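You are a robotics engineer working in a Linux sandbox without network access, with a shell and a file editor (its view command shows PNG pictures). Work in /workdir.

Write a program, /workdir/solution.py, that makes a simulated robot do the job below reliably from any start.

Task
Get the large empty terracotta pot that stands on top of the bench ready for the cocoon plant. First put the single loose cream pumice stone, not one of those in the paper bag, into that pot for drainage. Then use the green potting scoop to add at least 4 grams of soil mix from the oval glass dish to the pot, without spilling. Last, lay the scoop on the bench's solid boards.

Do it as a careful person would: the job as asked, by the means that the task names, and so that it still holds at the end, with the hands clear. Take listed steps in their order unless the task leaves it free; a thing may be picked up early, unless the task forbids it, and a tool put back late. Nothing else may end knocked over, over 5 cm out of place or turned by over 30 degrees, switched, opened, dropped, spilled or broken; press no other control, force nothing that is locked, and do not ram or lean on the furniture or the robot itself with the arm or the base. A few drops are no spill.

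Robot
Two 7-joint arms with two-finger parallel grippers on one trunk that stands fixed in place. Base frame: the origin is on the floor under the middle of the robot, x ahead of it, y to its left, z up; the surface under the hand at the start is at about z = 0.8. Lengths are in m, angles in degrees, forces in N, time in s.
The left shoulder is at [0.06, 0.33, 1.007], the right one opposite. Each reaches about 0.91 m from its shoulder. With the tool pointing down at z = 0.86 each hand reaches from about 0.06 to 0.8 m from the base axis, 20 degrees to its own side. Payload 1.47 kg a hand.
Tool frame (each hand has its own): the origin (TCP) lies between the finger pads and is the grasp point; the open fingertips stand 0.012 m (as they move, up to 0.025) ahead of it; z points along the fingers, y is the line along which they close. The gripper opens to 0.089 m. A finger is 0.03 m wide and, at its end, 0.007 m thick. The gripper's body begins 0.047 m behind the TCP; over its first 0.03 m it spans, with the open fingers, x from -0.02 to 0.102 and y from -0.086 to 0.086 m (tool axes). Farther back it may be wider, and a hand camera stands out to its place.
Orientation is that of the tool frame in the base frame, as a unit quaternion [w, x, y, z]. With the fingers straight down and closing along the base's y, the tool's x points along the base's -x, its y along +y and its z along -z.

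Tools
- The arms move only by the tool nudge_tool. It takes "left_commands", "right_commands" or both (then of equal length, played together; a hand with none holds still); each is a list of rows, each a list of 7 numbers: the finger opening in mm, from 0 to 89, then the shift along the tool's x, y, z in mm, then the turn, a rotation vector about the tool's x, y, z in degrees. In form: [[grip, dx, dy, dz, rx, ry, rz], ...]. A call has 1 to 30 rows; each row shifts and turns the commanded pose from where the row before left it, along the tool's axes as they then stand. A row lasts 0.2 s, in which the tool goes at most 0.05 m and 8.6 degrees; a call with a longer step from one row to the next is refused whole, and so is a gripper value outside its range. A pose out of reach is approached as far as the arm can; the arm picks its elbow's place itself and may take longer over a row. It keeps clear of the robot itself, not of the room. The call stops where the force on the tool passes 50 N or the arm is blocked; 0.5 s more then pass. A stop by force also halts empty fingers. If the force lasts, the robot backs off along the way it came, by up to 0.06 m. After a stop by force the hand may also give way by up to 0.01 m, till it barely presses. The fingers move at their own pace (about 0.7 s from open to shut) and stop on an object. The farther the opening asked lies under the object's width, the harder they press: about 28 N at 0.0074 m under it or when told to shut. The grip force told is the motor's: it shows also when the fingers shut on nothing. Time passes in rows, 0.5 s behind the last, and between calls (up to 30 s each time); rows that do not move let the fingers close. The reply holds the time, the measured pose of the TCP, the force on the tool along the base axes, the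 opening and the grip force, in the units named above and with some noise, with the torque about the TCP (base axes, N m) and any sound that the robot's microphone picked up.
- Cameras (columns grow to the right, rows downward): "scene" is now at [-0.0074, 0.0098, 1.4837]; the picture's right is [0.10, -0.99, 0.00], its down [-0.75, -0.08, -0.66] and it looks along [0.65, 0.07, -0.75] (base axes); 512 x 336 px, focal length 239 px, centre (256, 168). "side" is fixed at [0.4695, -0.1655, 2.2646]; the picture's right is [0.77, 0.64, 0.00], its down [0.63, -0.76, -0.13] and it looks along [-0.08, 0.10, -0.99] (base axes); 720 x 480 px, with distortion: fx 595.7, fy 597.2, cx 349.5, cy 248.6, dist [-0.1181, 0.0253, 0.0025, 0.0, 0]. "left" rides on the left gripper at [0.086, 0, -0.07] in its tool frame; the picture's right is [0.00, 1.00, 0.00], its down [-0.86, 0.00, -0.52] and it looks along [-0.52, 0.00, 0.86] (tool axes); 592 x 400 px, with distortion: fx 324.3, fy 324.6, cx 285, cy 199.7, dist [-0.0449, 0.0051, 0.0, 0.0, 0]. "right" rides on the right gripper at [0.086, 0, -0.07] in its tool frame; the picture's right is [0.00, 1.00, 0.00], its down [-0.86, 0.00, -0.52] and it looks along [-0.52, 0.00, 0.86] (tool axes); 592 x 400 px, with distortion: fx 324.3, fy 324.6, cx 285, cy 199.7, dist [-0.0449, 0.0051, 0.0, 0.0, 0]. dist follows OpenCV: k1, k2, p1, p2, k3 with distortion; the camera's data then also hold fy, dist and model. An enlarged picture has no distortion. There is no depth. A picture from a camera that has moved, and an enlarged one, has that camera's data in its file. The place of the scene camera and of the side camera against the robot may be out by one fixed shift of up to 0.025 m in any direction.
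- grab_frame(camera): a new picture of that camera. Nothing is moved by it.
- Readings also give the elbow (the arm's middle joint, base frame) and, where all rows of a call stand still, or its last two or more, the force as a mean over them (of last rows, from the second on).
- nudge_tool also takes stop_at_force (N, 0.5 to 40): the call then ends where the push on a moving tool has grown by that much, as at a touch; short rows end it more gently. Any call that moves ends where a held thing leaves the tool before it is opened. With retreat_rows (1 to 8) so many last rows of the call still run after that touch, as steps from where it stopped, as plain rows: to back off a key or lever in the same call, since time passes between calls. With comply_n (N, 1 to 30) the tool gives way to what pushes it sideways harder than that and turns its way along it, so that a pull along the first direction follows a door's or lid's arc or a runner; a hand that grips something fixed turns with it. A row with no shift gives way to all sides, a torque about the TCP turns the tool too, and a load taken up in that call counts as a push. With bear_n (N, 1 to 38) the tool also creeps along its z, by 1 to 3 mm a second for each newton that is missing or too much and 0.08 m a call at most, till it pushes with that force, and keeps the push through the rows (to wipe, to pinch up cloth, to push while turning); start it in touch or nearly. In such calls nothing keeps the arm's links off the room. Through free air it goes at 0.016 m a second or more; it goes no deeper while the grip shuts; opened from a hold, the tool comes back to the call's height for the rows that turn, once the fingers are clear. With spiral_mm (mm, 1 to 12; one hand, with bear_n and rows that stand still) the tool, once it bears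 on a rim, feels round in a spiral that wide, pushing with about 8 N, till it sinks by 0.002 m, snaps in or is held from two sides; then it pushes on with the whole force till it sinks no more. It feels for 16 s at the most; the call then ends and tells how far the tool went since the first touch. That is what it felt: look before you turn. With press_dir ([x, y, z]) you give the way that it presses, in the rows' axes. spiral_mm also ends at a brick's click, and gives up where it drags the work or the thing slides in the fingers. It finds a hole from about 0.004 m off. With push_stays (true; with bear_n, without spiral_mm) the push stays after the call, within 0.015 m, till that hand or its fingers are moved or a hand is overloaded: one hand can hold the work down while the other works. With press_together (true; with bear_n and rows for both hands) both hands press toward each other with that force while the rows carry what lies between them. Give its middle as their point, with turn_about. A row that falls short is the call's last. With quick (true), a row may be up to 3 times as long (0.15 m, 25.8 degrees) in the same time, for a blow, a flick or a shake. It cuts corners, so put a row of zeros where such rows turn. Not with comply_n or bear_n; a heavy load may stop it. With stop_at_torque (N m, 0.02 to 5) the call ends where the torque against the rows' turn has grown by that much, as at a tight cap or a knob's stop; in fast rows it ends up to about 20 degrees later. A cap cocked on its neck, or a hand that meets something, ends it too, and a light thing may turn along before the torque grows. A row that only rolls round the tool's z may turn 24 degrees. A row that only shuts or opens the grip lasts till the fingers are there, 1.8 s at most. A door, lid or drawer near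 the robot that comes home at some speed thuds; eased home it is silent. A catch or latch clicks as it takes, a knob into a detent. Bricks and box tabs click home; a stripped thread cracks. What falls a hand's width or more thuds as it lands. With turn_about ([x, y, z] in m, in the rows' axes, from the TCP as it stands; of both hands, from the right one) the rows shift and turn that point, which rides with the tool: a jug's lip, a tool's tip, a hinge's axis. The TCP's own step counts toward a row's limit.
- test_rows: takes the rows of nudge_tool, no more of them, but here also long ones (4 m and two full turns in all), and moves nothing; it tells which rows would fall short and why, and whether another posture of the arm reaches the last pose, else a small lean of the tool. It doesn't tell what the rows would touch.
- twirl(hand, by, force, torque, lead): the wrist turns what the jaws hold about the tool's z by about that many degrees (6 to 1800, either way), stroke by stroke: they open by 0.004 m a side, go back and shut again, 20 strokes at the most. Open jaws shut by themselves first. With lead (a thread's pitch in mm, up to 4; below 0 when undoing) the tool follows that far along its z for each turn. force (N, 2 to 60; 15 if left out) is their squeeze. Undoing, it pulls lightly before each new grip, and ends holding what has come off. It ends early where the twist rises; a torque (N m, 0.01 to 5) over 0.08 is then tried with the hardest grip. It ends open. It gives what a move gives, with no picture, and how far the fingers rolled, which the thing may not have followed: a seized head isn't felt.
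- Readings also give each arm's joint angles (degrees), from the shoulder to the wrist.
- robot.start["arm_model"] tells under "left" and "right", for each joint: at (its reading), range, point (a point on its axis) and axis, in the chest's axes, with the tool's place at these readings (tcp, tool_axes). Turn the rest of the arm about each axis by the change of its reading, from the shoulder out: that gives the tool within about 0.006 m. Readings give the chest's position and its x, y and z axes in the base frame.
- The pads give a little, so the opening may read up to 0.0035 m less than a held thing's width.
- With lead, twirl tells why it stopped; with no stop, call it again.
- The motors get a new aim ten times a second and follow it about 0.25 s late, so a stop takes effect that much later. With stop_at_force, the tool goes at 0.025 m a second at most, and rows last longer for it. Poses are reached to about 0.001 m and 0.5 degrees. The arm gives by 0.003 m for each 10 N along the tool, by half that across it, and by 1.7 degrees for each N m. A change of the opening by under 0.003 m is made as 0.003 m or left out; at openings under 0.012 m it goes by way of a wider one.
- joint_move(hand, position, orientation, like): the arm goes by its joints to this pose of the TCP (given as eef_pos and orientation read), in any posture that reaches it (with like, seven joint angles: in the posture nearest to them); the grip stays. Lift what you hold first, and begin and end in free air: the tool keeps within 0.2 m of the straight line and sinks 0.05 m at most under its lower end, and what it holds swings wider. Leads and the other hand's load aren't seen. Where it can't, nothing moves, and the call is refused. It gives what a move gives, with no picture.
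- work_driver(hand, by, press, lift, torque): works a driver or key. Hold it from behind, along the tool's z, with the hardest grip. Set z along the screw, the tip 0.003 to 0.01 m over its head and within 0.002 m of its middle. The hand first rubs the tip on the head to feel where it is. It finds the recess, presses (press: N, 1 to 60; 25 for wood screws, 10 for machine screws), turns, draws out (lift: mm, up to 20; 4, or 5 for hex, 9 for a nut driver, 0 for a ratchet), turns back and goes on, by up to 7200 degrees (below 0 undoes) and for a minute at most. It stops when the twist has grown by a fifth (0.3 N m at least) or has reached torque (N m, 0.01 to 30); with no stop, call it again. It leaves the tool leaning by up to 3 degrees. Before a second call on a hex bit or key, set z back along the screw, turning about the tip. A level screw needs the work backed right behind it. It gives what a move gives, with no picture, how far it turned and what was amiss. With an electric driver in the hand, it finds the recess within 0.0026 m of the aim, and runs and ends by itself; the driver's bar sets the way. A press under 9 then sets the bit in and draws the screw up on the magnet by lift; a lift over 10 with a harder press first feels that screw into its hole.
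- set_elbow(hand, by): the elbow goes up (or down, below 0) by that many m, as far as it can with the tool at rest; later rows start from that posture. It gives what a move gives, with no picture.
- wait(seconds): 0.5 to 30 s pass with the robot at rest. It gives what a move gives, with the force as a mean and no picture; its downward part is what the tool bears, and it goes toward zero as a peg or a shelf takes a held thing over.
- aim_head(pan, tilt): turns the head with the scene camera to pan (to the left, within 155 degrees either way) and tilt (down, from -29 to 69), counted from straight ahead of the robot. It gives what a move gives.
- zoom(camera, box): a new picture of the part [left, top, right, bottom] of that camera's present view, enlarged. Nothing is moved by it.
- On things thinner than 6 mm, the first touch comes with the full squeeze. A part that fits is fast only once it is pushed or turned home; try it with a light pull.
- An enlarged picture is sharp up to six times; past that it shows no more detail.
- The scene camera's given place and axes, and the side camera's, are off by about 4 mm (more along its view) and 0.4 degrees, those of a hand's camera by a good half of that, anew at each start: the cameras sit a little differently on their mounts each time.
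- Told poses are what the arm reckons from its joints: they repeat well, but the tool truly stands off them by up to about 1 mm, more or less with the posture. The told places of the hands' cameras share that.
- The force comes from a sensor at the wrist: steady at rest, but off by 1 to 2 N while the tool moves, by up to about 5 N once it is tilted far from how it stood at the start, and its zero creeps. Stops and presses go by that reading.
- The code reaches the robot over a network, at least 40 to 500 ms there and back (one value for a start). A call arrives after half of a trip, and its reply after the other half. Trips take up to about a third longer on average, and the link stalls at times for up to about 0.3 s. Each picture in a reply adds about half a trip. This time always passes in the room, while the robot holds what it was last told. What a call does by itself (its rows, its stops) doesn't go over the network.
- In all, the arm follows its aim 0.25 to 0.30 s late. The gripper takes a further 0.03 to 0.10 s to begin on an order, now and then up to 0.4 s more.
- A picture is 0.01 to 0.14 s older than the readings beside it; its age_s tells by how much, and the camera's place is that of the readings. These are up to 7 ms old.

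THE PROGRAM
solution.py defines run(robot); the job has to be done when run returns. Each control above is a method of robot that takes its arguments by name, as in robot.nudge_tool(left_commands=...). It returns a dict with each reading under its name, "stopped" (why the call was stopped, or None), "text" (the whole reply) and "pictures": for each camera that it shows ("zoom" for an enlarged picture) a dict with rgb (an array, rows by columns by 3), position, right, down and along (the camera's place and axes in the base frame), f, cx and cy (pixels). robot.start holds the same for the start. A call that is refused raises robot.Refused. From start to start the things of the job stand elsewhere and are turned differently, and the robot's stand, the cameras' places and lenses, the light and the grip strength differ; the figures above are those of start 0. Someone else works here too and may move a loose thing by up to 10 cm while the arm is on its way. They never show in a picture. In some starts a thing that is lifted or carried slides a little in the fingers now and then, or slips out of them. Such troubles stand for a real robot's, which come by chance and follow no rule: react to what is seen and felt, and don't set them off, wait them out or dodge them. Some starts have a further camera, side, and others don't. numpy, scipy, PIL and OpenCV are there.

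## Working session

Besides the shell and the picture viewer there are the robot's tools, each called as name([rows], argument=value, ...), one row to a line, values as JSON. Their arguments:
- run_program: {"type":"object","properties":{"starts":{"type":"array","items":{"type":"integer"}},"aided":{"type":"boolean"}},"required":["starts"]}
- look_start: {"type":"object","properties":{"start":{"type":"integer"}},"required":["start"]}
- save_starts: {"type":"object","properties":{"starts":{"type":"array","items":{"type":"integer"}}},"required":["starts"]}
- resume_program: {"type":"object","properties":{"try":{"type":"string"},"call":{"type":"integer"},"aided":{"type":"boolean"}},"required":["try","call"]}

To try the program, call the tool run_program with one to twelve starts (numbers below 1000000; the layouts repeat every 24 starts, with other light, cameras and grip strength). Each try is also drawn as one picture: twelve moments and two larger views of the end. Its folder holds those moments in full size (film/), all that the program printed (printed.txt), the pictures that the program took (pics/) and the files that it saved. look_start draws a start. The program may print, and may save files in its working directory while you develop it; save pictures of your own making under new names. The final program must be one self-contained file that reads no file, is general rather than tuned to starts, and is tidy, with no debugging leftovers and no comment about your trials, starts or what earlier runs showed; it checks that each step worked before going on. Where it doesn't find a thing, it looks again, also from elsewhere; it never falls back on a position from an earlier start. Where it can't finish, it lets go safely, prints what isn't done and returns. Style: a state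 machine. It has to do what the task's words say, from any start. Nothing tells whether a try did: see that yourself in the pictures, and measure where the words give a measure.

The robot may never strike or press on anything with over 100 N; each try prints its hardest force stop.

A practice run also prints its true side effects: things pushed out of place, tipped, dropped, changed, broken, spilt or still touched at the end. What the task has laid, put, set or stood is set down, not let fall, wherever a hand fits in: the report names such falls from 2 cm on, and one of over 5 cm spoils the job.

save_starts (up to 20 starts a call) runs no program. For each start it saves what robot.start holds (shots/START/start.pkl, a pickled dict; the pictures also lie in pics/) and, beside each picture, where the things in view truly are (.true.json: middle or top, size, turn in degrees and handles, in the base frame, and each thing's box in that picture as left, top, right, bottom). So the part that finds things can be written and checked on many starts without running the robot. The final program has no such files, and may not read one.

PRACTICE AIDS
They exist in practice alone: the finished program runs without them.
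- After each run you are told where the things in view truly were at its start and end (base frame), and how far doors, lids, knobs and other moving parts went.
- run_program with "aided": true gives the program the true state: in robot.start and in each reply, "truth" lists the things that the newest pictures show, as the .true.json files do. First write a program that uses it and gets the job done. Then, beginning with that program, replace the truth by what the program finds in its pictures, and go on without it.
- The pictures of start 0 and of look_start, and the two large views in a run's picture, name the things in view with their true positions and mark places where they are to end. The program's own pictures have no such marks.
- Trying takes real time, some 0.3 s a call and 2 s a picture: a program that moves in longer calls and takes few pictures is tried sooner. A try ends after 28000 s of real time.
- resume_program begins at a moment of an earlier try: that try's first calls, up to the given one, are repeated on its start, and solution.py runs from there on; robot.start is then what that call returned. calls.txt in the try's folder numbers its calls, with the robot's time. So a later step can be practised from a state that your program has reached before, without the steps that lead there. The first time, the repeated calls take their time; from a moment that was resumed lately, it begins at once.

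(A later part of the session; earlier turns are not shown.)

```bash
cd /workdir/dev; cat p_arm.py
```

```text
# ---------------------------------------------------------------- the robot

class Kinematics:
    """One arm's joints, to find postures with the elbow up and every joint well inside its range."""

    def __init__(self, start, side):
        model = start["arm_model"][side]
        chest = Pose(start["chest position"], np.transpose(start["chest axes"]))
        self.home = np.radians(model["at"])
        self.low, self.high = np.radians(model["range"]).T
        self.points = chest.apply(model["point"])
        self.axes = np.array(model["axis"]) @ chest.R.T
        self.axes /= np.linalg.norm(self.axes, axis=1, keepdims=True)
        self.tool = chest @ Pose(model["tcp"], Rotation.from_matrix(np.transpose(model["tool_axes"])).as_matrix())

    def forward(self, joints):
        frame, points, axes = Pose(np.zeros(3), np.eye(3)), [], []
        turns = Rotation.from_rotvec(self.axes * (joints - self.home)[:, None]).as_matrix()
        for point, axis, R in zip(self.points, self.axes, turns):
            points.append(frame.apply(point))
            axes.append(frame.R @ axis)
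            frame = frame @ Pose(point - R @ point, R)
        return frame @ self.tool, np.array(points), np.array(axes)

    def _descend(self, goal, joints, steps=70):
        for step in range(steps):
            tool, points, axes = self.forward(joints)
            error = np.r_[goal.p - tool.p, 0.3 * Rotation.from_matrix(goal.R @ tool.R.T).as_rotvec()]
            jacobian = np.vstack([np.cross(axes, tool.p - points).T, 0.3 * axes.T])
            inverse = jacobian.T @ np.linalg.inv(jacobian @ jacobian.T + 1e-4 * np.eye(6))
            change = inverse @ error
            if step < steps - 10:
                strain = (2 * joints - self.low - self.high) / (self.high - self.low)
                wish = -2.0 * strain ** 7 - 0.05 * strain
                wish[:3] += 2.0 * np.cross(axes[:3], points[3] - points[:3])[:, 2]
                change += 0.3 * (wish - inverse @ jacobian @ wish)
            joints = np.clip(joints + change / max(1.0, 4 * np.abs(change).max()), self.low, self.high)
        return joints, np.linalg.norm(error), points[3, 2]

    def solve(self, goal, present):
        """A good posture (degrees) that reaches the goal, or None."""
        present, postures = np.radians(present), []
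        for wrist in (-130, 0, 130):
            joints, error, elbow = self._descend(goal, np.radians([20, 0, 0, 90, 0, 90, wrist]))
            margin = np.minimum(joints - self.low, self.high - joints).min()
            if error < 0.002 and margin > 0.1 and elbow > 1.04:
                cost = 3 * max(0.0, 0.5 - margin) - 3 * elbow + 0.05 * np.abs(joints - present).sum()
                postures.append((cost, np.degrees(joints).tolist()))
        return min(postures)[1] if postures else None


class Link:
    """The robot's controls, with the newest readings."""

    def __init__(self, robot):
        self.robot, self.readings = robot, dict(robot.start)

    def call(self, control, **arguments):
        try:
            reply = getattr(self.robot, control)(**arguments)
        except self.robot.Refused as refusal:
            raise Refusal(f"{control} was refused: {refusal}") from refusal
        self.readings.update(reply)
        if reply.get('truth'): log('  truth', *[(t['name'][:5], t['centre'], t['yaw'], t['tilt']) for t in (reply['truth']['things'] if isinstance(reply['truth'], dict) else reply['truth']) if t['name'] in ('pumice stone', 'large terracotta pot', 'green potting scoop', 'oval glass dish')])  # DEV
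        return reply


class Hand:
    def __init__(self, link, side):
        self.link, self.side = link, side
        self.kinematics = Kinematics(link.robot.start, side)
        self.shoulder = self.kinematics.points[1]
        self.outward = 1.0 if side == "left" else -1.0
        self.opening, self.taken_at = WIDE_OPEN, None

    @property
    def pose(self):
        w, x, y, z = self.link.readings[f"{self.side}_orientation"]
        return Pose(self.link.readings[f"{self.side}_eef_pos"], Rotation.from_quat([x, y, z, w]).as_matrix())

    @property
    def width(self):
        return self.link.readings[f"{self.side}_width"]

    @property
    def holds(self):
        return self.opening == 0 and self.width > 0.003

    def look(self):
        return View(self.link.call("grab_frame", camera=self.side)["pictures"][self.side])

    def posture(self, pose):
        return self.kinematics.solve(pose, self.link.readings[f"{self.side}_joint angles"])

    def reaches(self, pose, rise=0.0):
        """Whether the arm can take the pose, also when it is raised by rise."""
        return bool(self.posture(pose) and (not rise or self.posture(pose.raised(rise))))

    def reachable(self, poses, rise=0.0):
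        """The first of the poses that the arm reaches."""
        for pose in poses:
            if self.reaches(pose, rise):
                return pose
        raise Setback(f"the place is out of the {self.side} hand's reach")

    def _rows(self, poses, step, spin):
        rows, last = [], self.pose
        for pose in poses:
            start, way = last, last.inverse() @ pose
            twist = Rotation.from_matrix(way.R).as_rotvec(degrees=True)
            count = int(max(np.linalg.norm(way.p) / step, np.linalg.norm(twist) / spin)) + 1
            for share in np.arange(1, count + 1) / count:
                now = start @ Pose(share * way.p, Rotation.from_rotvec(share * twist, degrees=True).as_matrix())
                shift = (last.inverse() @ now).p
                rows.append([1000.0 * self.opening, *(1000 * shift).tolist(), *(twist / count).tolist()])
                last = now
        return rows

    def _play(self, rows, **options):
        held = self.holds
        for first in range(0, len(rows), 30):
            commands = {f"{self.side}_commands": rows[first:first + 30]}
            stopped = self.link.call("nudge_tool", **commands, **options)["stopped"]
            r = self.link.readings; log('  nudge t', r['time_s'], self.side, self.pose.p, 'w', self.width, 'F', r[self.side + '_force'], np.round(r[self.side + '_joint angles']), stopped)  # DEV
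            if held and not self.holds:
                raise Setback(f"the {self.side} hand lost what it held")
            if stopped:
                return stopped
        return None

    def move(self, *poses, step=0.03, spin=7.0):
        """Go through the poses along straight lines, by at most step and spin in 0.2 s."""
        stopped = self._play(self._rows(poses, step, spin))
        if stopped or np.linalg.norm(self.pose.p - poses[-1].p) > 0.012:
            raise Setback(f"the {self.side} hand fell short: {stopped or 'out of reach'}")

    def feel(self, *poses, force):
        """Go slowly through the poses till the hand meets something; tells whether it did."""
        return bool(self._play(self._rows(poses, 0.004, 3.0), stop_at_force=force))

    def grip(self, opening):
        self.opening = opening
        self._play([[1000.0 * opening] + [0.0] * 6])

    def take(self):
        self.taken_at = self.pose
        self.grip(0.0)

    def put_back(self):
        """Lower what the hand holds where it was taken, till it touches, and let go."""
        if self.holds:
            self.travel(self.taken_at.raised(0.15))
            self.feel(self.taken_at.raised(-0.01), force=2.5)
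            self.grip(self.width + 0.025)

    def rise(self, z=TRAVEL_Z):
        """Go straight up to z, as far as the arm allows."""
        if self.pose.p[2] < z - 0.01:
            self._play(self._rows([self.pose.raised(z - self.pose.p[2])], 0.03, 7.0))

    def _swing(self, pose, joints):
        held = self.holds
        x, y, z, w = Rotation.from_matrix(pose.R).as_quat().tolist()
        reply = self.link.call("joint_move", hand=self.side, position=pose.p.tolist(), orientation=[w, x, y, z],
                               like=joints)
        r = self.link.readings; log('  joint t', r['time_s'], self.side, self.pose.p, 'w', self.width, np.round(r[self.side + '_joint angles']), reply['stopped'])  # DEV
        if reply["stopped"] or held and not self.holds:
            raise Setback(f"the {self.side} hand's move was cut short: {reply['stopped'] or 'it lost what it held'}")

    def travel(self, pose):
        """Go by the joints, well above the bench, into a good posture; then down to the pose."""
        self.rise()
        above = pose.raised(max(0.0, TRAVEL_Z - pose.p[2]))
        joints = self.posture(above)
        if joints is None:
            raise Setback(f"the place is out of the {self.side} hand's reach")
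        try:
            self._swing(above, joints)
        except Refusal:
            log('!! refused')  # DEV
            self.link.call("set_elbow", hand=self.side, by=0.2)
            self.move(above)
        if above.p[2] > pose.p[2]:
            self.move(pose)

    def park(self):
        aside = Pose([0.44, 0.5 * self.outward, 1.16], tool_axes(0.0))
        if np.linalg.norm(self.pose.p - aside.p) > 0.02:
            self.travel(aside)

    def over(self, place, z):
        """A pose that has the camera right above a place, at height z, looking down at it."""
        away = heading_of(place - self.shoulder)
        turns = (tool_axes(away + swing, lean) for lean in (24, 12) for swing in (0, 40, -40, 80, -80))
        return self.reachable(Pose(at_height(place, z) - R @ CAMERA, R) for R in turns)


def grasp_from_above(place, heading, lean):
    """The tool's pose that has the shut fingers' tips all but touching a place on a level surface."""
    axes = tool_axes(heading, lean)
    fingertips = place + (0.002 + 0.015 * np.sin(np.radians(abs(lean)))) * UP
    return Pose(fingertips - axes @ [0.0, 0.0, FINGERTIPS], axes)


def hand_bulk(opening):
    """Outermost points of a hand, in its tool's frame."""
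    finger, knuckle = opening / 2 + 0.007, 0.053 + 0.37 * opening
    half = [(0.015, finger, 0.02), (-0.015, finger, 0.02), (0.015, finger + 0.02, -0.01),
            (-0.015, finger + 0.02, -0.01), (0.02, knuckle, -0.047), (-0.02, knuckle, -0.047),
            (0.06, 0.03, -0.047), (0.102, 0.03, -0.047), *np.linspace((-0.067, 0.02, -0.075), (-0.12, 0.04, -0.2), 7)]
    return np.array(half + [(x, -y, z) for x, y, z in half])
```

```bash
cd /workdir/dev; cat p_job.py
```

```text
# ---------------------------------------------------------------- the job

def home_in(name, place, go, see):
    """Go toward a thing and look again, till it is seen where the hand was aimed. Gives its place."""
    for _ in range(4):
        go(place)
        aimed, place = place, see(place)
        if place is None:
            raise Setback(f"the {name} is not where it was")
        if apart(aimed, place) < 0.01:
            return place
    raise Setback(f"the {name} does not stay in its place")


def scoop_grasp(scoop, lean, spot=SCOOP_GRASP):
    """The tool's pose that takes the scoop by a spot of its handle; as a rule just behind the bowl."""
    return scoop @ lying_scoop(np.zeros(3), 0.0).inverse() @ grasp_from_above(np.array([spot, 0.0, BENCH_Z]), 0.0, lean)


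class Job:
    """The state machine. Each state is a method that returns the next state, or None at the end.

    align_head > survey > find_stone > pick_stone > place_stone > check_stone > survey >
    pick_scoop (or fetch_scoop) > dig > pour > lay_scoop > check_job. A setback leads by recover to a
    new survey; a state that keeps coming back leads to give_up. The left hand moves the stone, the
    right one the scoop.
    """

    def __init__(self, robot):
        self.link = Link(robot)
        self.left, self.right = self.hands = Hand(self.link, "left"), Hand(self.link, "right")
        self.head, self.head_shift = None, np.zeros(3)
        self.bench = self.pot = self.dish = self.stone = self.scoop = None
        self.hold = None  # the scoop's pose in the right hand's frame
        self.scoop_home = self.bare_floor = None
        self.tried_places, self.tried_headings, self.failed_grasps = [], [], []
        self.stone_lifted = self.stone_in_pot = self.scoop_loaded = self.scoop_laid = False
        self.poured = 0.0
        self.visits = Counter()

    def run(self):
        state = self.align_head
        while state:
            name = state.__name__
            self.visits[name] += 1
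            log('==', name, self.link.readings['time_s'])  # DEV
            if self.visits[name] > MORE_PATIENCE.get(name, PATIENCE):
                state = self.give_up
            try:
                state = state()
            except Setback as setback:
                print(f"{name}: {setback}")
                log('!!', setback)  # DEV
                state = self.recover

    def next_step(self):
        if not self.stone_in_pot:
            if self.left.holds:
                return self.place_stone
            return self.check_stone if self.stone_lifted else self.find_stone
        if self.right.holds:
            return self.dig if self.poured < ENOUGH else self.lay_scoop
        return self.check_job if self.scoop_laid and self.poured >= ENOUGH else self.pick_scoop

    # ---- looking and planning

    def head_view(self, middle=None, half=None):
        """The head camera's view, or an enlarged one of the bench round middle."""
        if middle is None:
            view = self.head = View(self.link.call("grab_frame", camera="scene")["pictures"]["scene"])
        else:
            corners = self.head.pixels(at_height(middle, BENCH_Z) + 1.15 * half * CIRCLE)
            size = np.array(self.head.rgb.shape[1::-1])
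            box = np.r_[np.clip(corners.min(0), 0, size - 40), np.clip(corners.max(0), 40, size)]
            view = View(self.link.call("zoom", camera="scene", box=box.astype(int).tolist())["pictures"]["zoom"])
        view.eye += self.head_shift
        return view

    def hand_views(self):
        """Views of the whole bench from the free hands, each with the place that it looks at."""
        for hand in self.hands:
            if not hand.holds:
                for y in (0.4, 0.1):
                    place = WORK_MIDDLE + [0.0, y * hand.outward, 0.0]
                    self.work_with(hand).travel(hand.over(place, 1.24))
                    yield hand.look(), place

    def search(self, find, name, view):
        """Find a thing in the given view, or else from elsewhere."""
        found = find(view, WORK_MIDDLE, WORK_HALF)
        if found is not None:
            return found
        for view, place in self.hand_views():
            found = find(view, place, (0.3, 0.4))
            if found is not None:
                return found
        raise Setback(f"the {name} is not to be seen")

    def work_with(self, hand):
        (self.right if hand is self.left else self.left).park()
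        return hand

    def crowding(self, pose, opening, margin=CLUTTER_MARGIN):
        """How deep the hand's outermost points would reach into things, in sum; more where a grasp has failed."""
        points = pose.apply(hand_bulk(opening))
        heights = self.bench.height_at(points, margin)
        heights[apart(points, self.pot) < POT_RADIUS + 0.012] = POT_RIM_Z - BENCH_Z
        heights[oval_radius(self.dish, points, DISH_HALF_AXES + 0.012) < 1] = DISH_RIM_Z - BENCH_Z
        heights[oval_radius(self.dish, points, SOIL_HALF_AXES) < 0.9] = 0.0
        depths = np.maximum(BENCH_Z + heights + 0.006 - points[:, 2], 0) * (heights > 0)
        failures = [apart(pose.p, old.p) < 0.015 and np.abs(pose.R - old.R).max() < 0.08 for old in self.failed_grasps]
        return float(depths.sum() + 0.02 * sum(failures))

    def clearance(self, points):
        """About how far the points lie from the pot and the dish."""
        to_dish = (oval_radius(self.dish, points, DISH_HALF_AXES) - 1) * DISH_HALF_AXES[1]
        return np.minimum(to_dish, apart(points, self.pot) - POT_RADIUS)

    def lift(self, hand, edge, z):
        """Lift a thing with the given edge to z, but first bring it in from the bench's front, low over the boards."""
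        low, inward = hand.pose.raised(0.02), np.zeros(3)
        hand.move(low, step=0.008)
        room = WORK_MIDDLE[0] + 0.04 - edge[:, 0].max()
        for shift in np.arange(0.01, room, 0.01)[:, None] * toward(0):
            close = self.clearance(edge + shift).min() < 0.015 or self.bench.height_at(edge + shift, 0.015).any()
            if close or self.crowding(Pose(low.p + shift, low.R), hand.width):
                break
            inward = shift
        log('inward', inward)  # DEV
        hand.move(Pose(low.p + inward, low.R), Pose(at_height(low.p + inward, z), low.R))

    # ---- getting one's bearings

    def align_head(self):
        """The head camera's place is known only roughly: compare its view of the pot with a hand's."""
        for hand in self.hands:
            hand.park()
        self.link.call("aim_head", pan=0, tilt=55)
        rough = find_pot(self.head_view(), WORK_MIDDLE, WORK_HALF)
        if rough is not None:
            hand = self.right if rough[1] < 0 else self.left
            hand.travel(hand.over(rough, 1.18))
            exact = find_pot(hand.look(), rough, 0.045)
            if exact is not None:
                self.head_shift += exact - rough
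        log('shift', self.head_shift)  # DEV
        return self.survey

    def survey(self):
        for hand in self.hands:
            hand.park()
        view = self.head_view()
        self.pot = self.search(find_pot, "pot", view)
        self.dish = self.search(find_dish, "dish", view)
        self.scoop = find_scoop(view, WORK_MIDDLE, WORK_HALF)
        things = [np.vstack([at_height(self.pot, BENCH_Z + z) + r * CIRCLE for z, r in POT_PROFILE]),
                  np.vstack([self.dish.raised(dz).apply(CIRCLE * DISH_HALF_AXES) for dz in (-0.03, 0.012)])]
        if self.scoop:
            things.append(self.scoop.apply(SCOOP_OUTLINE))
        self.bench = Bench(view, things)
        cv2.imwrite('bench%d.png' % self.visits['survey'], np.clip(self.bench.plan.rgb * np.where(self.bench.room > 0, 1, .6)[..., None] + self.bench.heights[..., None] * [0, 900, 0], 0, 255).astype(np.uint8)[::-1, ::-1, ::-1])  # DEV
        return self.next_step()

    def recover(self):
        """Put a held scoop back, emptied over the dish; get the hands clear of the bench; look afresh."""
        if self.right.holds:
            lowest = (self.right.pose @ self.hold).apply(SCOOP_OUTLINE)[:, 2].min()
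            self.right.rise(self.right.pose.p[2] + CARRY_Z - lowest)
            if self.scoop_loaded:
                self.scoop_loaded = False
                self.carry_over(self.dish.p)
                rocks = [(0.885, -25, 0), (0.865, -65, 0), (0.865, -65, 25), (0.865, -65, -25), (0.915, -25, 0)]
                self.right.move(*(self.scoop_at(self.dish.p, -0.02, *rock) for rock in rocks), step=0.008, spin=4)
                log('left in the bowl', 1e4 * self.check_hold())  # DEV
            self.right.put_back()
        self.scoop_loaded = False
        for hand in self.hands:
            hand.rise(0.96)
            if not hand.holds and hand.opening != WIDE_OPEN:
                hand.grip(WIDE_OPEN)
        return self.survey if self.head else self.align_head

    # ---- the stone

    def stone_candidates(self):
        """Places that may be the stone: on the boards, in the dish, and as the hands' cameras see them."""
        for y in (0.42, 0.0, -0.42):
            middle = WORK_MIDDLE + [0.0, y, 0.0]
            places = find_stones(self.head_view(middle, 0.28), middle, (0.25, 0.28), 0.35)
            yield from filter(self.bench.surrounds, places)
        self.left.travel(self.left.over(self.dish.p, 1.15))
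        yield from find_stones_on_soil(self.left.look(), self.dish)
        for view, place in self.hand_views():
            yield from filter(self.bench.surrounds, find_stones(view, place, (0.25, 0.3), 0.25))

    def find_stone(self):
        self.left.park()
        for place in self.stone_candidates():
            if all(apart(place, other) > 0.02 for other in self.tried_places):
                self.stone = place
                self.tried_places.append(place)
                return self.pick_stone
        self.tried_places.clear()
        raise Setback("the stone is not to be seen")

    def stone_grasp(self):
        """A grasp with room round the hand, from a side that has not been tried yet."""
        under, away = self.stone - STONE_MIDDLE * UP, heading_of(self.stone - self.left.shoulder)

        def cost(choice):
            heading, lean = choice
            tried = sum(abs((heading - other + 90) % 180 - 90) < 25 for other in self.tried_headings)
            crowding = self.crowding(grasp_from_above(under, heading, lean), STONE_OPENING)
            return 50 * crowding + tried + abs(heading - away + 20) / 400 + abs(lean) / 30

        choices = sorted(product(away + np.arange(-90, 91, 15), (0, 15, -12, -21)), key=cost)
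        return self.left.reachable((grasp_from_above(under, *choice) for choice in choices), TRAVEL_Z - BENCH_Z)

    def pick_stone(self):
        hand, on_soil = self.work_with(self.left), self.stone[2] > SOIL_Z
        grasp = self.stone_grasp()
        self.tried_headings.append(heading_of(grasp.R[:, 0]))
        hand.grip(STONE_OPENING)
        hand.travel(grasp.raised(0.16))
        for likeness, height in ((0.46, 0.075), (0.28, 0.04)):
            view = hand.look()
            seen = find_stones_on_soil(view, self.dish) if on_soil else find_stones(view, self.stone, 0.15, likeness)
            if not seen:
                raise Setback("the stone is not where it seemed to be")
            self.tried_places.clear()
            shift, self.stone = seen[0] - self.stone, seen[0]
            if np.linalg.norm(shift) > 0.03:
                return self.pick_stone
            grasp = Pose(grasp.p + shift, grasp.R)
            hand.move(grasp.raised(height))
        if hand.feel(grasp, force=5) and hand.pose.p[2] > grasp.p[2] + (0.015 if on_soil else 0.005):
            raise Setback("the fingers met something on their way down")
        hand.take()
        if not 0.016 < hand.width < 0.036:
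            hand.grip(STONE_OPENING)
            raise Setback("the fingers did not close on the stone")
        self.stone_lifted = True
        self.lift(hand, self.stone + 0.02 * CIRCLE, grasp.p[2] + 0.135)
        return self.place_stone

    def place_stone(self):
        """Lower the stone into the pot till the hand's knuckles are just above the rim, and let go."""
        hand = self.work_with(self.left)

        def in_mouth(pot):
            turns = (tool_axes(heading_of(pot - hand.shoulder), lean) for lean in (0, 10, 20, 30, 40))
            return hand.reachable((Pose(pot + 0.01 * UP - R @ KNUCKLES, R) for R in turns), 0.1)

        self.pot = home_in("pot", self.pot, lambda pot: hand.move(in_mouth(pot).raised(0.1)),
                           lambda pot: self.spot_pot(hand, pot))
        low = in_mouth(self.pot)
        hand.move(low.raised(0.07))
        if hand.feel(low, force=2.5):
            if hand.pose.p[2] > low.p[2] + 0.014:
                raise Setback("the hand met the pot too early")
            hand.move(hand.pose.raised(0.003))
        hand.grip(hand.width + 0.007)
        hand.move(low.raised(0.1))
        return self.check_stone

    def spot_pot(self, hand, near):
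        """The pot's place as the hand's camera sees it, or else the head's."""
        seen = find_pot(hand.look(), near, 0.14)
        return find_pot(self.head_view(), near, 0.25) if seen is None else seen

    def look_into_pot(self):
        hand = self.work_with(self.left)
        hand.rise(0.98)
        hand.grip(WIDE_OPEN)
        self.pot = home_in("pot", self.pot, lambda pot: hand.travel(hand.over(pot, 1.12)),
                           lambda pot: self.spot_pot(hand, pot))
        return PotFloor(hand.look(), self.pot)

    def check_stone(self):
        self.bare_floor = self.look_into_pot()
        log('stone area', 1e4 * self.bare_floor.stone_area())  # DEV
        self.stone_in_pot, self.stone_lifted = self.bare_floor.stone_area() > STONE_IN_POT, False
        return self.survey

    # ---- the scoop

    def locate_scoop(self):
        """The exact pose of the scoop, which lies on the boards under the right hand."""
        view = self.right.look()
        rough = find_scoop(view, self.scoop.p, 0.22)
        if rough is None:
            raise Setback("the scoop is not where it was")
        scoop = fit_scoop(view, rough, SLACK_ON_BOARDS)[0]
        return lying_scoop(scoop.p, heading_of(scoop.R[:, 0]))

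    def locate_fallen_scoop(self):
        """The pose of a scoop that may lie on or in something, from two views by the right hand."""
        def look(place):
            self.right.travel(self.right.over(place, 1.2))
            view = self.right.look()
            return view, sight_scoop(view, place)

        for place in ([self.scoop.p] if self.scoop else []) + [self.pot, self.dish.p]:
            with suppress(Setback):
                view, sight = look(place)
                across = toward(heading_of(sight[1] - sight[0]) + 90)
                across *= np.sign(across @ (view.eye - sight[1]))
                other_view, other_sight = look(view.eye - 0.08 * across)
                return triangulate_scoop([view, other_view], [sight, other_sight])
        return self.search(find_scoop, "scoop", self.head_view())

    def check_hold(self):
        """See how the scoop sits in the fingers now. Gives the area of soil in its bowl."""
        view, tool = self.right.look(), self.right.pose
        scoop, share = fit_scoop(view, tool @ self.hold, SLACK_IN_HAND)
        h = tool.inverse() @ scoop; log('hold', share, h.p, np.degrees(np.arcsin(h.R[2, 0])), np.degrees(np.arcsin(h.R[1, 2])), 'load', 1e4 * soil_in_bowl(view, scoop, tool))  # DEV
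        if share < 0.35 or not self.right.holds:
            raise Setback("the scoop does not sit in the fingers as it should")
        self.hold = tool.inverse() @ scoop
        return soil_in_bowl(view, scoop, tool)

    def scoop_at(self, place, ahead, z, pitch, roll=0.0):
        """The tool's pose that has the scoop's tip at height z, so far ahead of a place."""
        axes = scoop_axes(SCOOP_HEADING, pitch, roll)
        tip = at_height(place + ahead * toward(SCOOP_HEADING), z)
        return Pose(tip - axes @ SCOOP_TIP, axes) @ self.hold.inverse()

    def digging_lean(self, scoop):
        """The lean for a grasp to dig with; None if the scoop does not lie free, or is out of such reach."""
        if self.clearance(scoop.apply(SCOOP_OUTLINE)).min() > 0:
            for margin, lean in product((CLUTTER_MARGIN, 0.0), SCOOP_LEANS):
                grasp = scoop_grasp(scoop, lean)
                if not self.crowding(grasp, SCOOP_OPENING, margin) and self.right.reaches(grasp, 0.22):
                    return lean
        return None

    def take_scoop(self, grasp):
        hand = self.right
        self.failed_grasps.append(grasp)
        if hand.feel(grasp.raised(-0.008), force=4) and hand.pose.p[2] > grasp.p[2] + 0.008:
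            raise Setback("the fingers met something on their way down")
        hand.move(hand.pose.raised(0.002))
        hand.take()
        if not hand.holds or hand.width > 0.014:
            hand.grip(SCOOP_OPENING)
            raise Setback("the fingers did not close on the scoop")
        self.failed_grasps.pop()
        self.hold, self.scoop_laid = hand.pose.inverse() @ self.scoop, False
        if self.scoop_home is None:
            self.scoop_home = self.scoop.p
        self.lift(hand, self.scoop.apply(SCOOP_OUTLINE), TRAVEL_Z)

    def pick_scoop(self):
        hand = self.work_with(self.right)
        lean = self.scoop and self.digging_lean(self.scoop)
        log('lean', lean)  # DEV
        if not lean:
            return self.fetch_scoop
        hand.grip(WIDE_OPEN)
        hand.travel(scoop_grasp(self.scoop, lean).raised(0.2))
        for height in (0.07, 0.03):
            aimed, self.scoop = self.scoop, self.locate_scoop()
            log('scoop at', self.scoop.p, heading_of(self.scoop.R[:, 0]))  # DEV
            if apart(aimed.apply(SCOOP_OUTLINE), self.scoop.apply(SCOOP_OUTLINE)).max() > 0.035:
                return self.pick_scoop
            hand.opening = SCOOP_OPENING
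            hand.move(scoop_grasp(self.scoop, lean).raised(height))
        self.take_scoop(scoop_grasp(self.scoop, lean))
        return self.next_step()

    def fetch_scoop(self):
        """Take a scoop that lies awkwardly wherever the hand has room; unless that suits digging, lay it down anew."""
        hand = self.work_with(self.right)
        hand.grip(WIDE_OPEN)
        self.scoop = self.locate_fallen_scoop()
        choices = product((SCOOP_GRASP, *SPARE_GRASPS), SCOOP_LEANS + SPARE_LEANS)
        grasps = {scoop_grasp(self.scoop, lean, spot): (spot, lean) for spot, lean in choices}
        grasp = hand.reachable(sorted(grasps, key=lambda pose: self.crowding(pose, SCOOP_OPENING, 0.0)), 0.15)
        spot, lean = grasps[grasp]
        log('fetch', spot, lean, self.crowding(grasp, SCOOP_OPENING))  # DEV
        hand.grip(SCOOP_OPENING)
        hand.travel(grasp.raised(0.08))
        self.take_scoop(grasp)
        return self.next_step() if spot == SCOOP_GRASP and lean in SCOOP_LEANS else self.lay_scoop

    def spot_dish(self, near):
        dish = find_dish(self.head_view(), near, 0.35)
        self.dish = dish or self.dish
        return dish and dish.p

    def dig(self):
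        """Draw the scoop through the soil, and rock off over the dish whatever sits loosely."""
        hand = self.work_with(self.right)
        hand.travel(self.scoop_at(self.dish.p, -0.06, 0.97, -20))
        for z, aside in STROKES:
            self.check_hold()
            middle = home_in("dish", self.dish.p, lambda dish: hand.move(self.scoop_at(dish, -0.04, 0.915, -25)),
                             self.spot_dish)
            at = middle + aside * toward(SCOOP_HEADING + 90)
            hand.move(self.scoop_at(at, -0.06, 0.885, -35))
            self.scoop_loaded = True
            stroke = [(-0.055, z + 0.022, -35), (-0.03, z + 0.002, -35), (0.005, z, -28)]
            hand.feel(*(self.scoop_at(at, *point) for point in stroke), force=8)
            out = [(0.015, 0.85, -20), (0.02, 0.89, -8), (0.02, 0.915, 0)]
            hand.move(*(self.scoop_at(at, *point) for point in out), step=0.006, spin=3)
            self.check_hold()
            rocks = [(0, 22), (0, -22), (-18, 0), (0, 22), (0, -22), (0, 0)]
            hand.move(*(self.scoop_at(at, 0.02, 0.915, *rock) for rock in rocks), spin=6)
            load = self.check_hold()
            if load + self.poured >= ENOUGH:
                break
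        if load <= EMPTY:
            raise Setback("the scoop came up empty")
        self.carry_over(self.dish.p)
        return self.pour

    def carry_over(self, place):
        self.right.move(self.scoop_at(place, 0.03, CARRY_Z, 0), step=0.016, spin=2)

    def pour(self):
        """Tip the scoop over the middle of the pot's mouth till its bowl is seen to be empty."""
        def pose(ahead, above, pitch, roll=0.0):
            tool = self.scoop_at(self.pot, ahead, POT_RIM_Z + above, pitch, roll)
            return tool.raised(max(0.0, POT_RIM_Z + 0.008 - tool.apply(CAMERA_CORNER)[2]))

        hand = self.right
        self.pot = home_in("pot", self.pot, self.carry_over, lambda pot: self.spot_pot(hand, pot))
        load = self.check_hold()
        way = [(0.02, 0.018, -20), (0.008, -0.005, -40), (-0.003, -0.015, -60), (-0.008, -0.015, -80)]
        hand.move(*(pose(*point) for point in way), step=0.005, spin=3)
        for pitch in (-100, -108, -115):
            hand.move(*(pose(-0.012, -0.012, pitch, roll) for roll in (0, 15, -15, 0)), step=0.012, spin=5)
            left_over = self.check_hold()
            if left_over <= EMPTY:
                break
        self.poured, self.scoop_loaded = self.poured + load - left_over, left_over > EMPTY
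        hand.move(pose(-0.005, 0.02, -80), pose(0.01, 0.045, -45), pose(0.03, 0.06, -10))
        if self.scoop_loaded:
            raise Setback("soil stays in the scoop")
        return self.next_step()

    def resting_places(self):
        """Poses of the scoop on bare boards, clear of everything and handy; near where it lay first."""
        places = grid(self.scoop_home, 0.3, 0.015).reshape(-1, 3)
        rated = []
        for heading in (60, 90, 30, 120):
            points = places[:, None] + SCOOP_OUTLINE[::8] @ turn("z", heading).T
            room = np.minimum(self.bench.room_at(points), self.clearance(points)).min(1)
            costs = apart(places, self.scoop_home) - 10 * np.minimum(room, 0.045) + abs(heading - 60) / 1000
            rated += [(costs[k], k, heading) for k in np.flatnonzero(room > 0.015)]
        rests = (lying_scoop(places[k], heading) for _, k, heading in sorted(rated))
        return filter(self.digging_lean, rests)

    def lay_scoop(self):
        hand = self.work_with(self.right)
        tools = (rest @ self.hold.inverse() for rest in self.resting_places())
        down = hand.reachable((tool for tool in tools if not self.crowding(tool, SCOOP_OPENING)), 0.2)
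        self.scoop = down @ self.hold
        if abs(heading_of((hand.pose.inverse() @ down).R[:, 0])) > 75:
            hand.travel(down.raised(0.2))
        hand.rise(1.0)
        hand.move(down.raised(0.17), down.raised(0.05))
        with suppress(Setback):  # an odd grasp may hide the scoop; the touch tells enough then
            self.check_hold()
        down = self.scoop @ self.hold.inverse()
        hand.move(down.raised(0.03))
        if not hand.feel(down.raised(-0.015), force=2.5) or hand.pose.p[2] > down.p[2] + 0.024:
            raise Setback("the scoop did not come to rest on the boards")
        hand.grip(SCOOP_OPENING)
        hand.move(hand.pose.raised(0.03), step=0.01)
        hand.opening = WIDE_OPEN
        hand.move(down.raised(0.18))
        self.scoop = self.locate_scoop()
        if self.bench.room_at(self.scoop.apply(SCOOP_OUTLINE)).min() <= 0:
            raise Setback("the scoop does not lie on the bare boards")
        self.scoop_laid = True
        return self.next_step()

    # ---- the end

    def check_job(self):
        soil = self.look_into_pot().soil_area(self.bare_floor)
        print('soil area %.1f' % (1e4 * soil), 'poured %.1f' % (1e4 * self.poured), {k: n for k, n in self.visits.items() if n > 1})  # DEV
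        if soil < ENOUGH_IN_POT:
            self.poured = 0.0
            raise Setback("there is too little soil in the pot")
        self.left.park()
        print("Done: the stone and the soil mix are in the pot, and the scoop lies on the bench.")
        return None

    def give_up(self):
        """Put what the hands hold back where it was taken from, park them, and tell what is left to do."""
        for hand in self.hands:
            for step in (hand.put_back, hand.park):
                try:
                    step()
                except Setback as setback:
                    print(f"give_up: {setback}")
        steps = {"the stone is not in the pot": self.stone_in_pot,
                 "the pot is not seen to hold 4 g of soil mix": self.poured >= ENOUGH,
                 "the scoop has not been laid on the boards": self.scoop_laid}
        missing = [text for text, done in steps.items() if not done] or ["the result could not be checked"]
        print(f"Not done: {'; '.join(missing)}.")
        return None


def run(robot):
    Job(robot).run()
```

```bash
cd /workdir; ls runs | tail -30; cat runs/029_start329/printed.txt; cut -c1-170 runs/029_start329/log.txt | sed -n 30,130p
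```

```text
027_start309
027_start311
027_start312
028_start121
028_start192
028_start313
028_start314
028_start315
028_start316
028_start317
028_start318
028_start319
028_start320
028_start321
028_start322
029_start323
029_start324
029_start325
029_start326
029_start327
029_start328
029_start329
029_start330
029_start331
029_start332
029_start333
029_start334
030_start329
031_start329
032_start329
fetch_scoop: the right hand lost what it held
pick_scoop: the right hand lost what it held
dig: the right hand lost what it held
soil area 29.1 poured 11.7 {'survey': 5, 'pick_scoop': 4, 'fetch_scoop': 2, 'recover': 3, 'dig': 2}
Done: the stone and the soil mix are in the pot, and the scoop lies on the bench.
pot 0.7778 (0.3394 -0.1137 0.898)
  nudge t 36.6 left (0.3386 -0.1136 0.9338) w 0.0264 F (0.1 0.3 -0.3) (22 15 40 108 -11 61 8) None
  nudge t 40.9 left (0.3383 -0.1132 0.8628) w 0.0264 F (-0.1 0.1 0.2) (24 21 37 113 -16 51 11) None
  nudge t 42 left (0.3383 -0.1132 0.863) w 0.0329 F (-0.2 0.2 0.2) (24 21 37 113 -16 51 11) None
  nudge t 43.5 left (0.3386 -0.1134 0.9641) w 0.0329 F (-0.2 0.3 0.2) (22 13 40 104 -9 66 7) None
== check_stone 43.5
  nudge t 44.3 left (0.3389 -0.1135 0.9799) w 0.0329 F (0.3 0.5 0) (22 12 40 103 -9 68 6) None
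  nudge t 45.6 left (0.3397 -0.1136 0.9807) w 0.0887 F (0.1 0.1 0.3) (22 13 40 102 -9 68 6) None
  nudge t 47 left (0.3396 -0.1134 1.05) w 0.0887 F (0.1 0.3 0.1) (22 11 40 93 -7 79 5) None
  joint t 48.6 left (0.3127 -0.071 1.05) w 0.0887 (36 -19 20 130 10 45 -8) None
  nudge t 49.5 left (0.3118 -0.0715 1.022) w 0.0887 F (-0.5 0.5 0.2) (36 -18 20 134 11 40 -8) None
pot 1 (0.3384 -0.1127 0.898)
stone area 6.652
== survey 49.5
  nudge t 51.1 left (0.3128 -0.0715 1.05) w 0.0887 F (-0.7 0.2 0.1) (36 -20 20 130 11 44 -8) None
  joint t 53.1 left (0.4392 0.5011 1.16) w 0.0887 (-1 -10 -21 95 -3 94 -21) None
pot 0.8525 (0.3402 -0.1123 0.898)
dish 0.8757 (0.392 0.154 0.84) 90
scoop 0.9046 (0.462 -0.368 0.8112) 285
== pick_scoop 53.1
lean None
== fetch_scoop 53.1
  nudge t 55.4 right (0.4399 -0.4999 1.16) w 0.0887 F (0.1 0.2 0) (4 -10 -24 95 -4 94 -20) None
  joint t 57.2 right (0.4118 -0.3632 1.101) w 0.0887 (1 -44 -5 140 -5 60 4) None
patch 37.01 (0.4644 -0.3924 0.84) 0.0877 0.0192
  joint t 58.7 right (0.3334 -0.3776 1.101) w 0.0887 (-4 -61 -3 147 -5 70 4) None
patch 37.31 (0.4587 -0.3931 0.84) 0.089 0.0191
placed (0.4582 -0.3646 0.81) -77.84 4.912
fetch (0.06 -0.017) -4 0
  nudge t 60.4 right (0.3338 -0.3776 1.101) w 0.034 F (-0.1 0.1 -0.1) (-4 -60 -3 147 -5 70 4) None
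  joint t 62.5 right (0.4551 -0.4291 1.05) w 0.034 (-7 -13 -8 116 2 78 63) None
  nudge t 64.3 right (0.4538 -0.4282 0.9057) w 0.034 F (-0.1 0.4 0.2) (-7 -6 -8 134 3 54 60) None
  nudge t 69.5 right (0.4545 -0.4282 0.8266) w 0.0344 F (-0.1 0 1.3) (-7 3 -8 139 6 40 58) stopped in row 22 (right hand): the force on the tool changed by as much as was
  nudge t 70.3 right (0.4542 -0.4282 0.8284) w 0.034 F (-0.3 0.1 0.1) (-7 2 -8 139 6 40 58) None
  nudge t 71.6 right (0.4577 -0.4293 0.8354) w 0.0036 F (0.2 -0.1 10.7) (-7 2 -8 139 6 40 58) None
  nudge t 72.9 right (0.4539 -0.4284 0.8483) w 0.0029 F (-0.1 0 -0.2) (-7 -0 -8 138 5 44 58) None
!! the right hand lost what it held
== recover 72.9
  nudge t 74.4 right (0.454 -0.4281 0.9525) w 0 F (0 -0.1 -0.2) (-7 -10 -8 130 3 62 61) stopped in row 4 (right hand): the held thing left the tool; the commanded pose is
  nudge t 76 right (0.4539 -0.4282 0.9529) w 0.0887 F (-0.1 -0.1 -0.2) (-7 -10 -8 130 3 62 61) None
== survey 76
  nudge t 77.5 right (0.4534 -0.428 1.05) w 0.0887 F (0.2 0.2 -0.4) (-8 -13 -8 117 2 78 63) None
  joint t 80.1 right (0.4398 -0.4998 1.16) w 0.0887 (-10 -10 -13 95 -2 94 -22) None
pot 0.8496 (0.3404 -0.112 0.898)
dish 0.8716 (0.392 0.154 0.84) 90
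scoop 0.9208 (0.452 -0.372 0.8112) 285
== pick_scoop 80.1
lean 26
  nudge t 82.5 right (0.4399 -0.4998 1.16) w 0.0887 F (-0.2 0.2 -0.1) (-10 -10 -13 95 -2 94 -22) None
  joint t 85.7 right (0.4486 -0.3586 1.05) w 0.0887 (-1 -22 9 128 -24 71 90) None
  nudge t 86.5 right (0.4487 -0.359 1.031) w 0.0887 F (-0.1 0.2 0) (-1 -21 10 131 -24 68 92) None
scoop 0.8604 (0.448 -0.37 0.8112) 280
scoop at (0.4482 -0.369 0.8112) -77.52
  nudge t 88.8 right (0.4447 -0.355 0.9004) w 0.034 F (0 0 -0.1) (-4 -12 12 144 -31 50 106) None
scoop 0.848 (0.4482 -0.371 0.8112) 280
scoop at (0.448 -0.3673 0.8112) -77.77
  nudge t 90.5 right (0.4456 -0.3535 0.861) w 0.034 F (-0.1 0.3 0) (-5 -7 12 146 -36 44 112) None
  nudge t 93.2 right (0.4442 -0.3546 0.8281) w 0.034 F (-0.2 -0.2 0) (-5 -2 12 146 -42 40 118) stopped in row 10 (right hand): the force on the tool changed by as much as
  nudge t 94.1 right (0.4447 -0.3543 0.8307) w 0.034 F (0.3 -0.2 -0.2) (-5 -2 12 146 -41 40 118) None
  nudge t 95.2 right (0.4445 -0.3545 0.8306) w 0.0097 F (0.3 -0.1 -0.1) (-5 -2 12 147 -42 40 118) None
  nudge t 96.5 right (0.4444 -0.3541 0.8506) w 0.0097 F (-0.3 -0.2 -0.6) (-5 -5 12 146 -38 43 114) None
inward (0 0 0)
  nudge t 98.8 right (0.4446 -0.354 1.049) w 0 F (0.2 0 -0.4) (-2 -22 11 128 -23 72 93) stopped in row 8 (right hand): the held thing left the tool; the commanded pose is
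!! the right hand lost what it held
== recover 98.8
  nudge t 100.2 right (0.4448 -0.3541 1.049) w 0.0883 F (0 0.1 -0.2) (-2 -21 11 128 -23 72 93) None
== survey 100.2
  joint t 103.4 right (0.4403 -0.5006 1.16) w 0.0883 (-1 -10 -20 95 -3 94 -21) None
pot 0.8652 (0.3403 -0.112 0.898)
dish 0.8719 (0.392 0.154 0.84) 90
scoop 0.8038 (0.464 -0.224 0.8112) 290
== pick_scoop 103.4
lean 12
  nudge t 105.8 right (0.44 -0.4997 1.161) w 0.0883 F (0 0 0) (-1 -10 -20 95 -3 94 -21) None
  joint t 109 right (0.4613 -0.2165 1.049) w 0.0883 (8 -12 13 117 -10 76 93) None
  nudge t 109.9 right (0.4609 -0.2164 1.03) w 0.0883 F (0 0.3 -0.3) (8 -13 13 120 -9 72 94) None
scoop 0.8674 (0.464 -0.224 0.8112) 290
scoop at (0.4647 -0.2252 0.8112) -70.6
  nudge t 112 right (0.462 -0.2175 0.8988) w 0.0344 F (-0.1 0.1 -0.1) (7 -4 14 134 -14 51 100) None
scoop 0.8316 (0.4647 -0.2252 0.8112) 290
scoop at (0.4648 -0.2231 0.8112) -70.2
  nudge t 113.6 right (0.4622 -0.2158 0.859) w 0.0344 F (0.2 0.2 -0.1) (7 0 14 137 -17 45 103) None
  nudge t 116.4 right (0.462 -0.2159 0.8265) w 0.0344 F (-0.2 -0.1 0.8) (7 4 14 138 -21 40 106) stopped in row 10 (right hand): the force on the tool changed by as much a
  nudge t 117.3 right (0.4616 -0.2161 0.8282) w 0.0344 F (0.2 0.1 -0.2) (7 4 14 138 -20 40 106) None
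  nudge t 118.6 right (0.4617 -0.2161 0.8283) w 0.0097 F (0.1 0.3 -0.1) (7 4 14 138 -20 40 106) None
  nudge t 119.8 right (0.4619 -0.2153 0.849) w 0.0097 F (-0.3 0.2 -0.5) (7 1 14 137 -18 43 104) None
inward (0 0 0)
  nudge t 122.1 right (0.461 -0.2164 1.05) w 0.0097 F (-0.1 0.1 -0.7) (7 -12 14 117 -9 76 93) None
== dig 122.1
  joint t 126.2 right (0.4666 0.0254 1.05) w 0.0097 (31 16 19 84 -18 85 -68) None
  nudge t 128.2 right (0.4673 0.0258 1.021) w 0 F (-0.4 -0.2 -0.1) (34 16 15 89 -16 81 -68) stopped in row 1 (right hand): the held thing left the tool; the commanded pos
!! the right hand lost what it held
== recover 128.2
  nudge t 130.4 right (0.4675 0.0254 1.02) w 0.0887 F (-0.2 -0.1 -0.3) (34 16 15 89 -16 80 -68) None
== survey 130.4
  nudge t 131.3 right (0.4672 0.0249 1.049) w 0.0883 F (0.3 0 -0.6) (34 16 15 84 -16 85 -69) None
  joint t 133.3 right (0.439 -0.5005 1.161) w 0.0887 (-10 -10 -13 95 -2 94 -22) None
pot 0.8559 (0.3404 -0.1121 0.898)
dish 0.816 (0.392 0.152 0.84) 90
scoop 0.8234 (0.486 0.014 0.8112) 135
== pick_scoop 133.3
```

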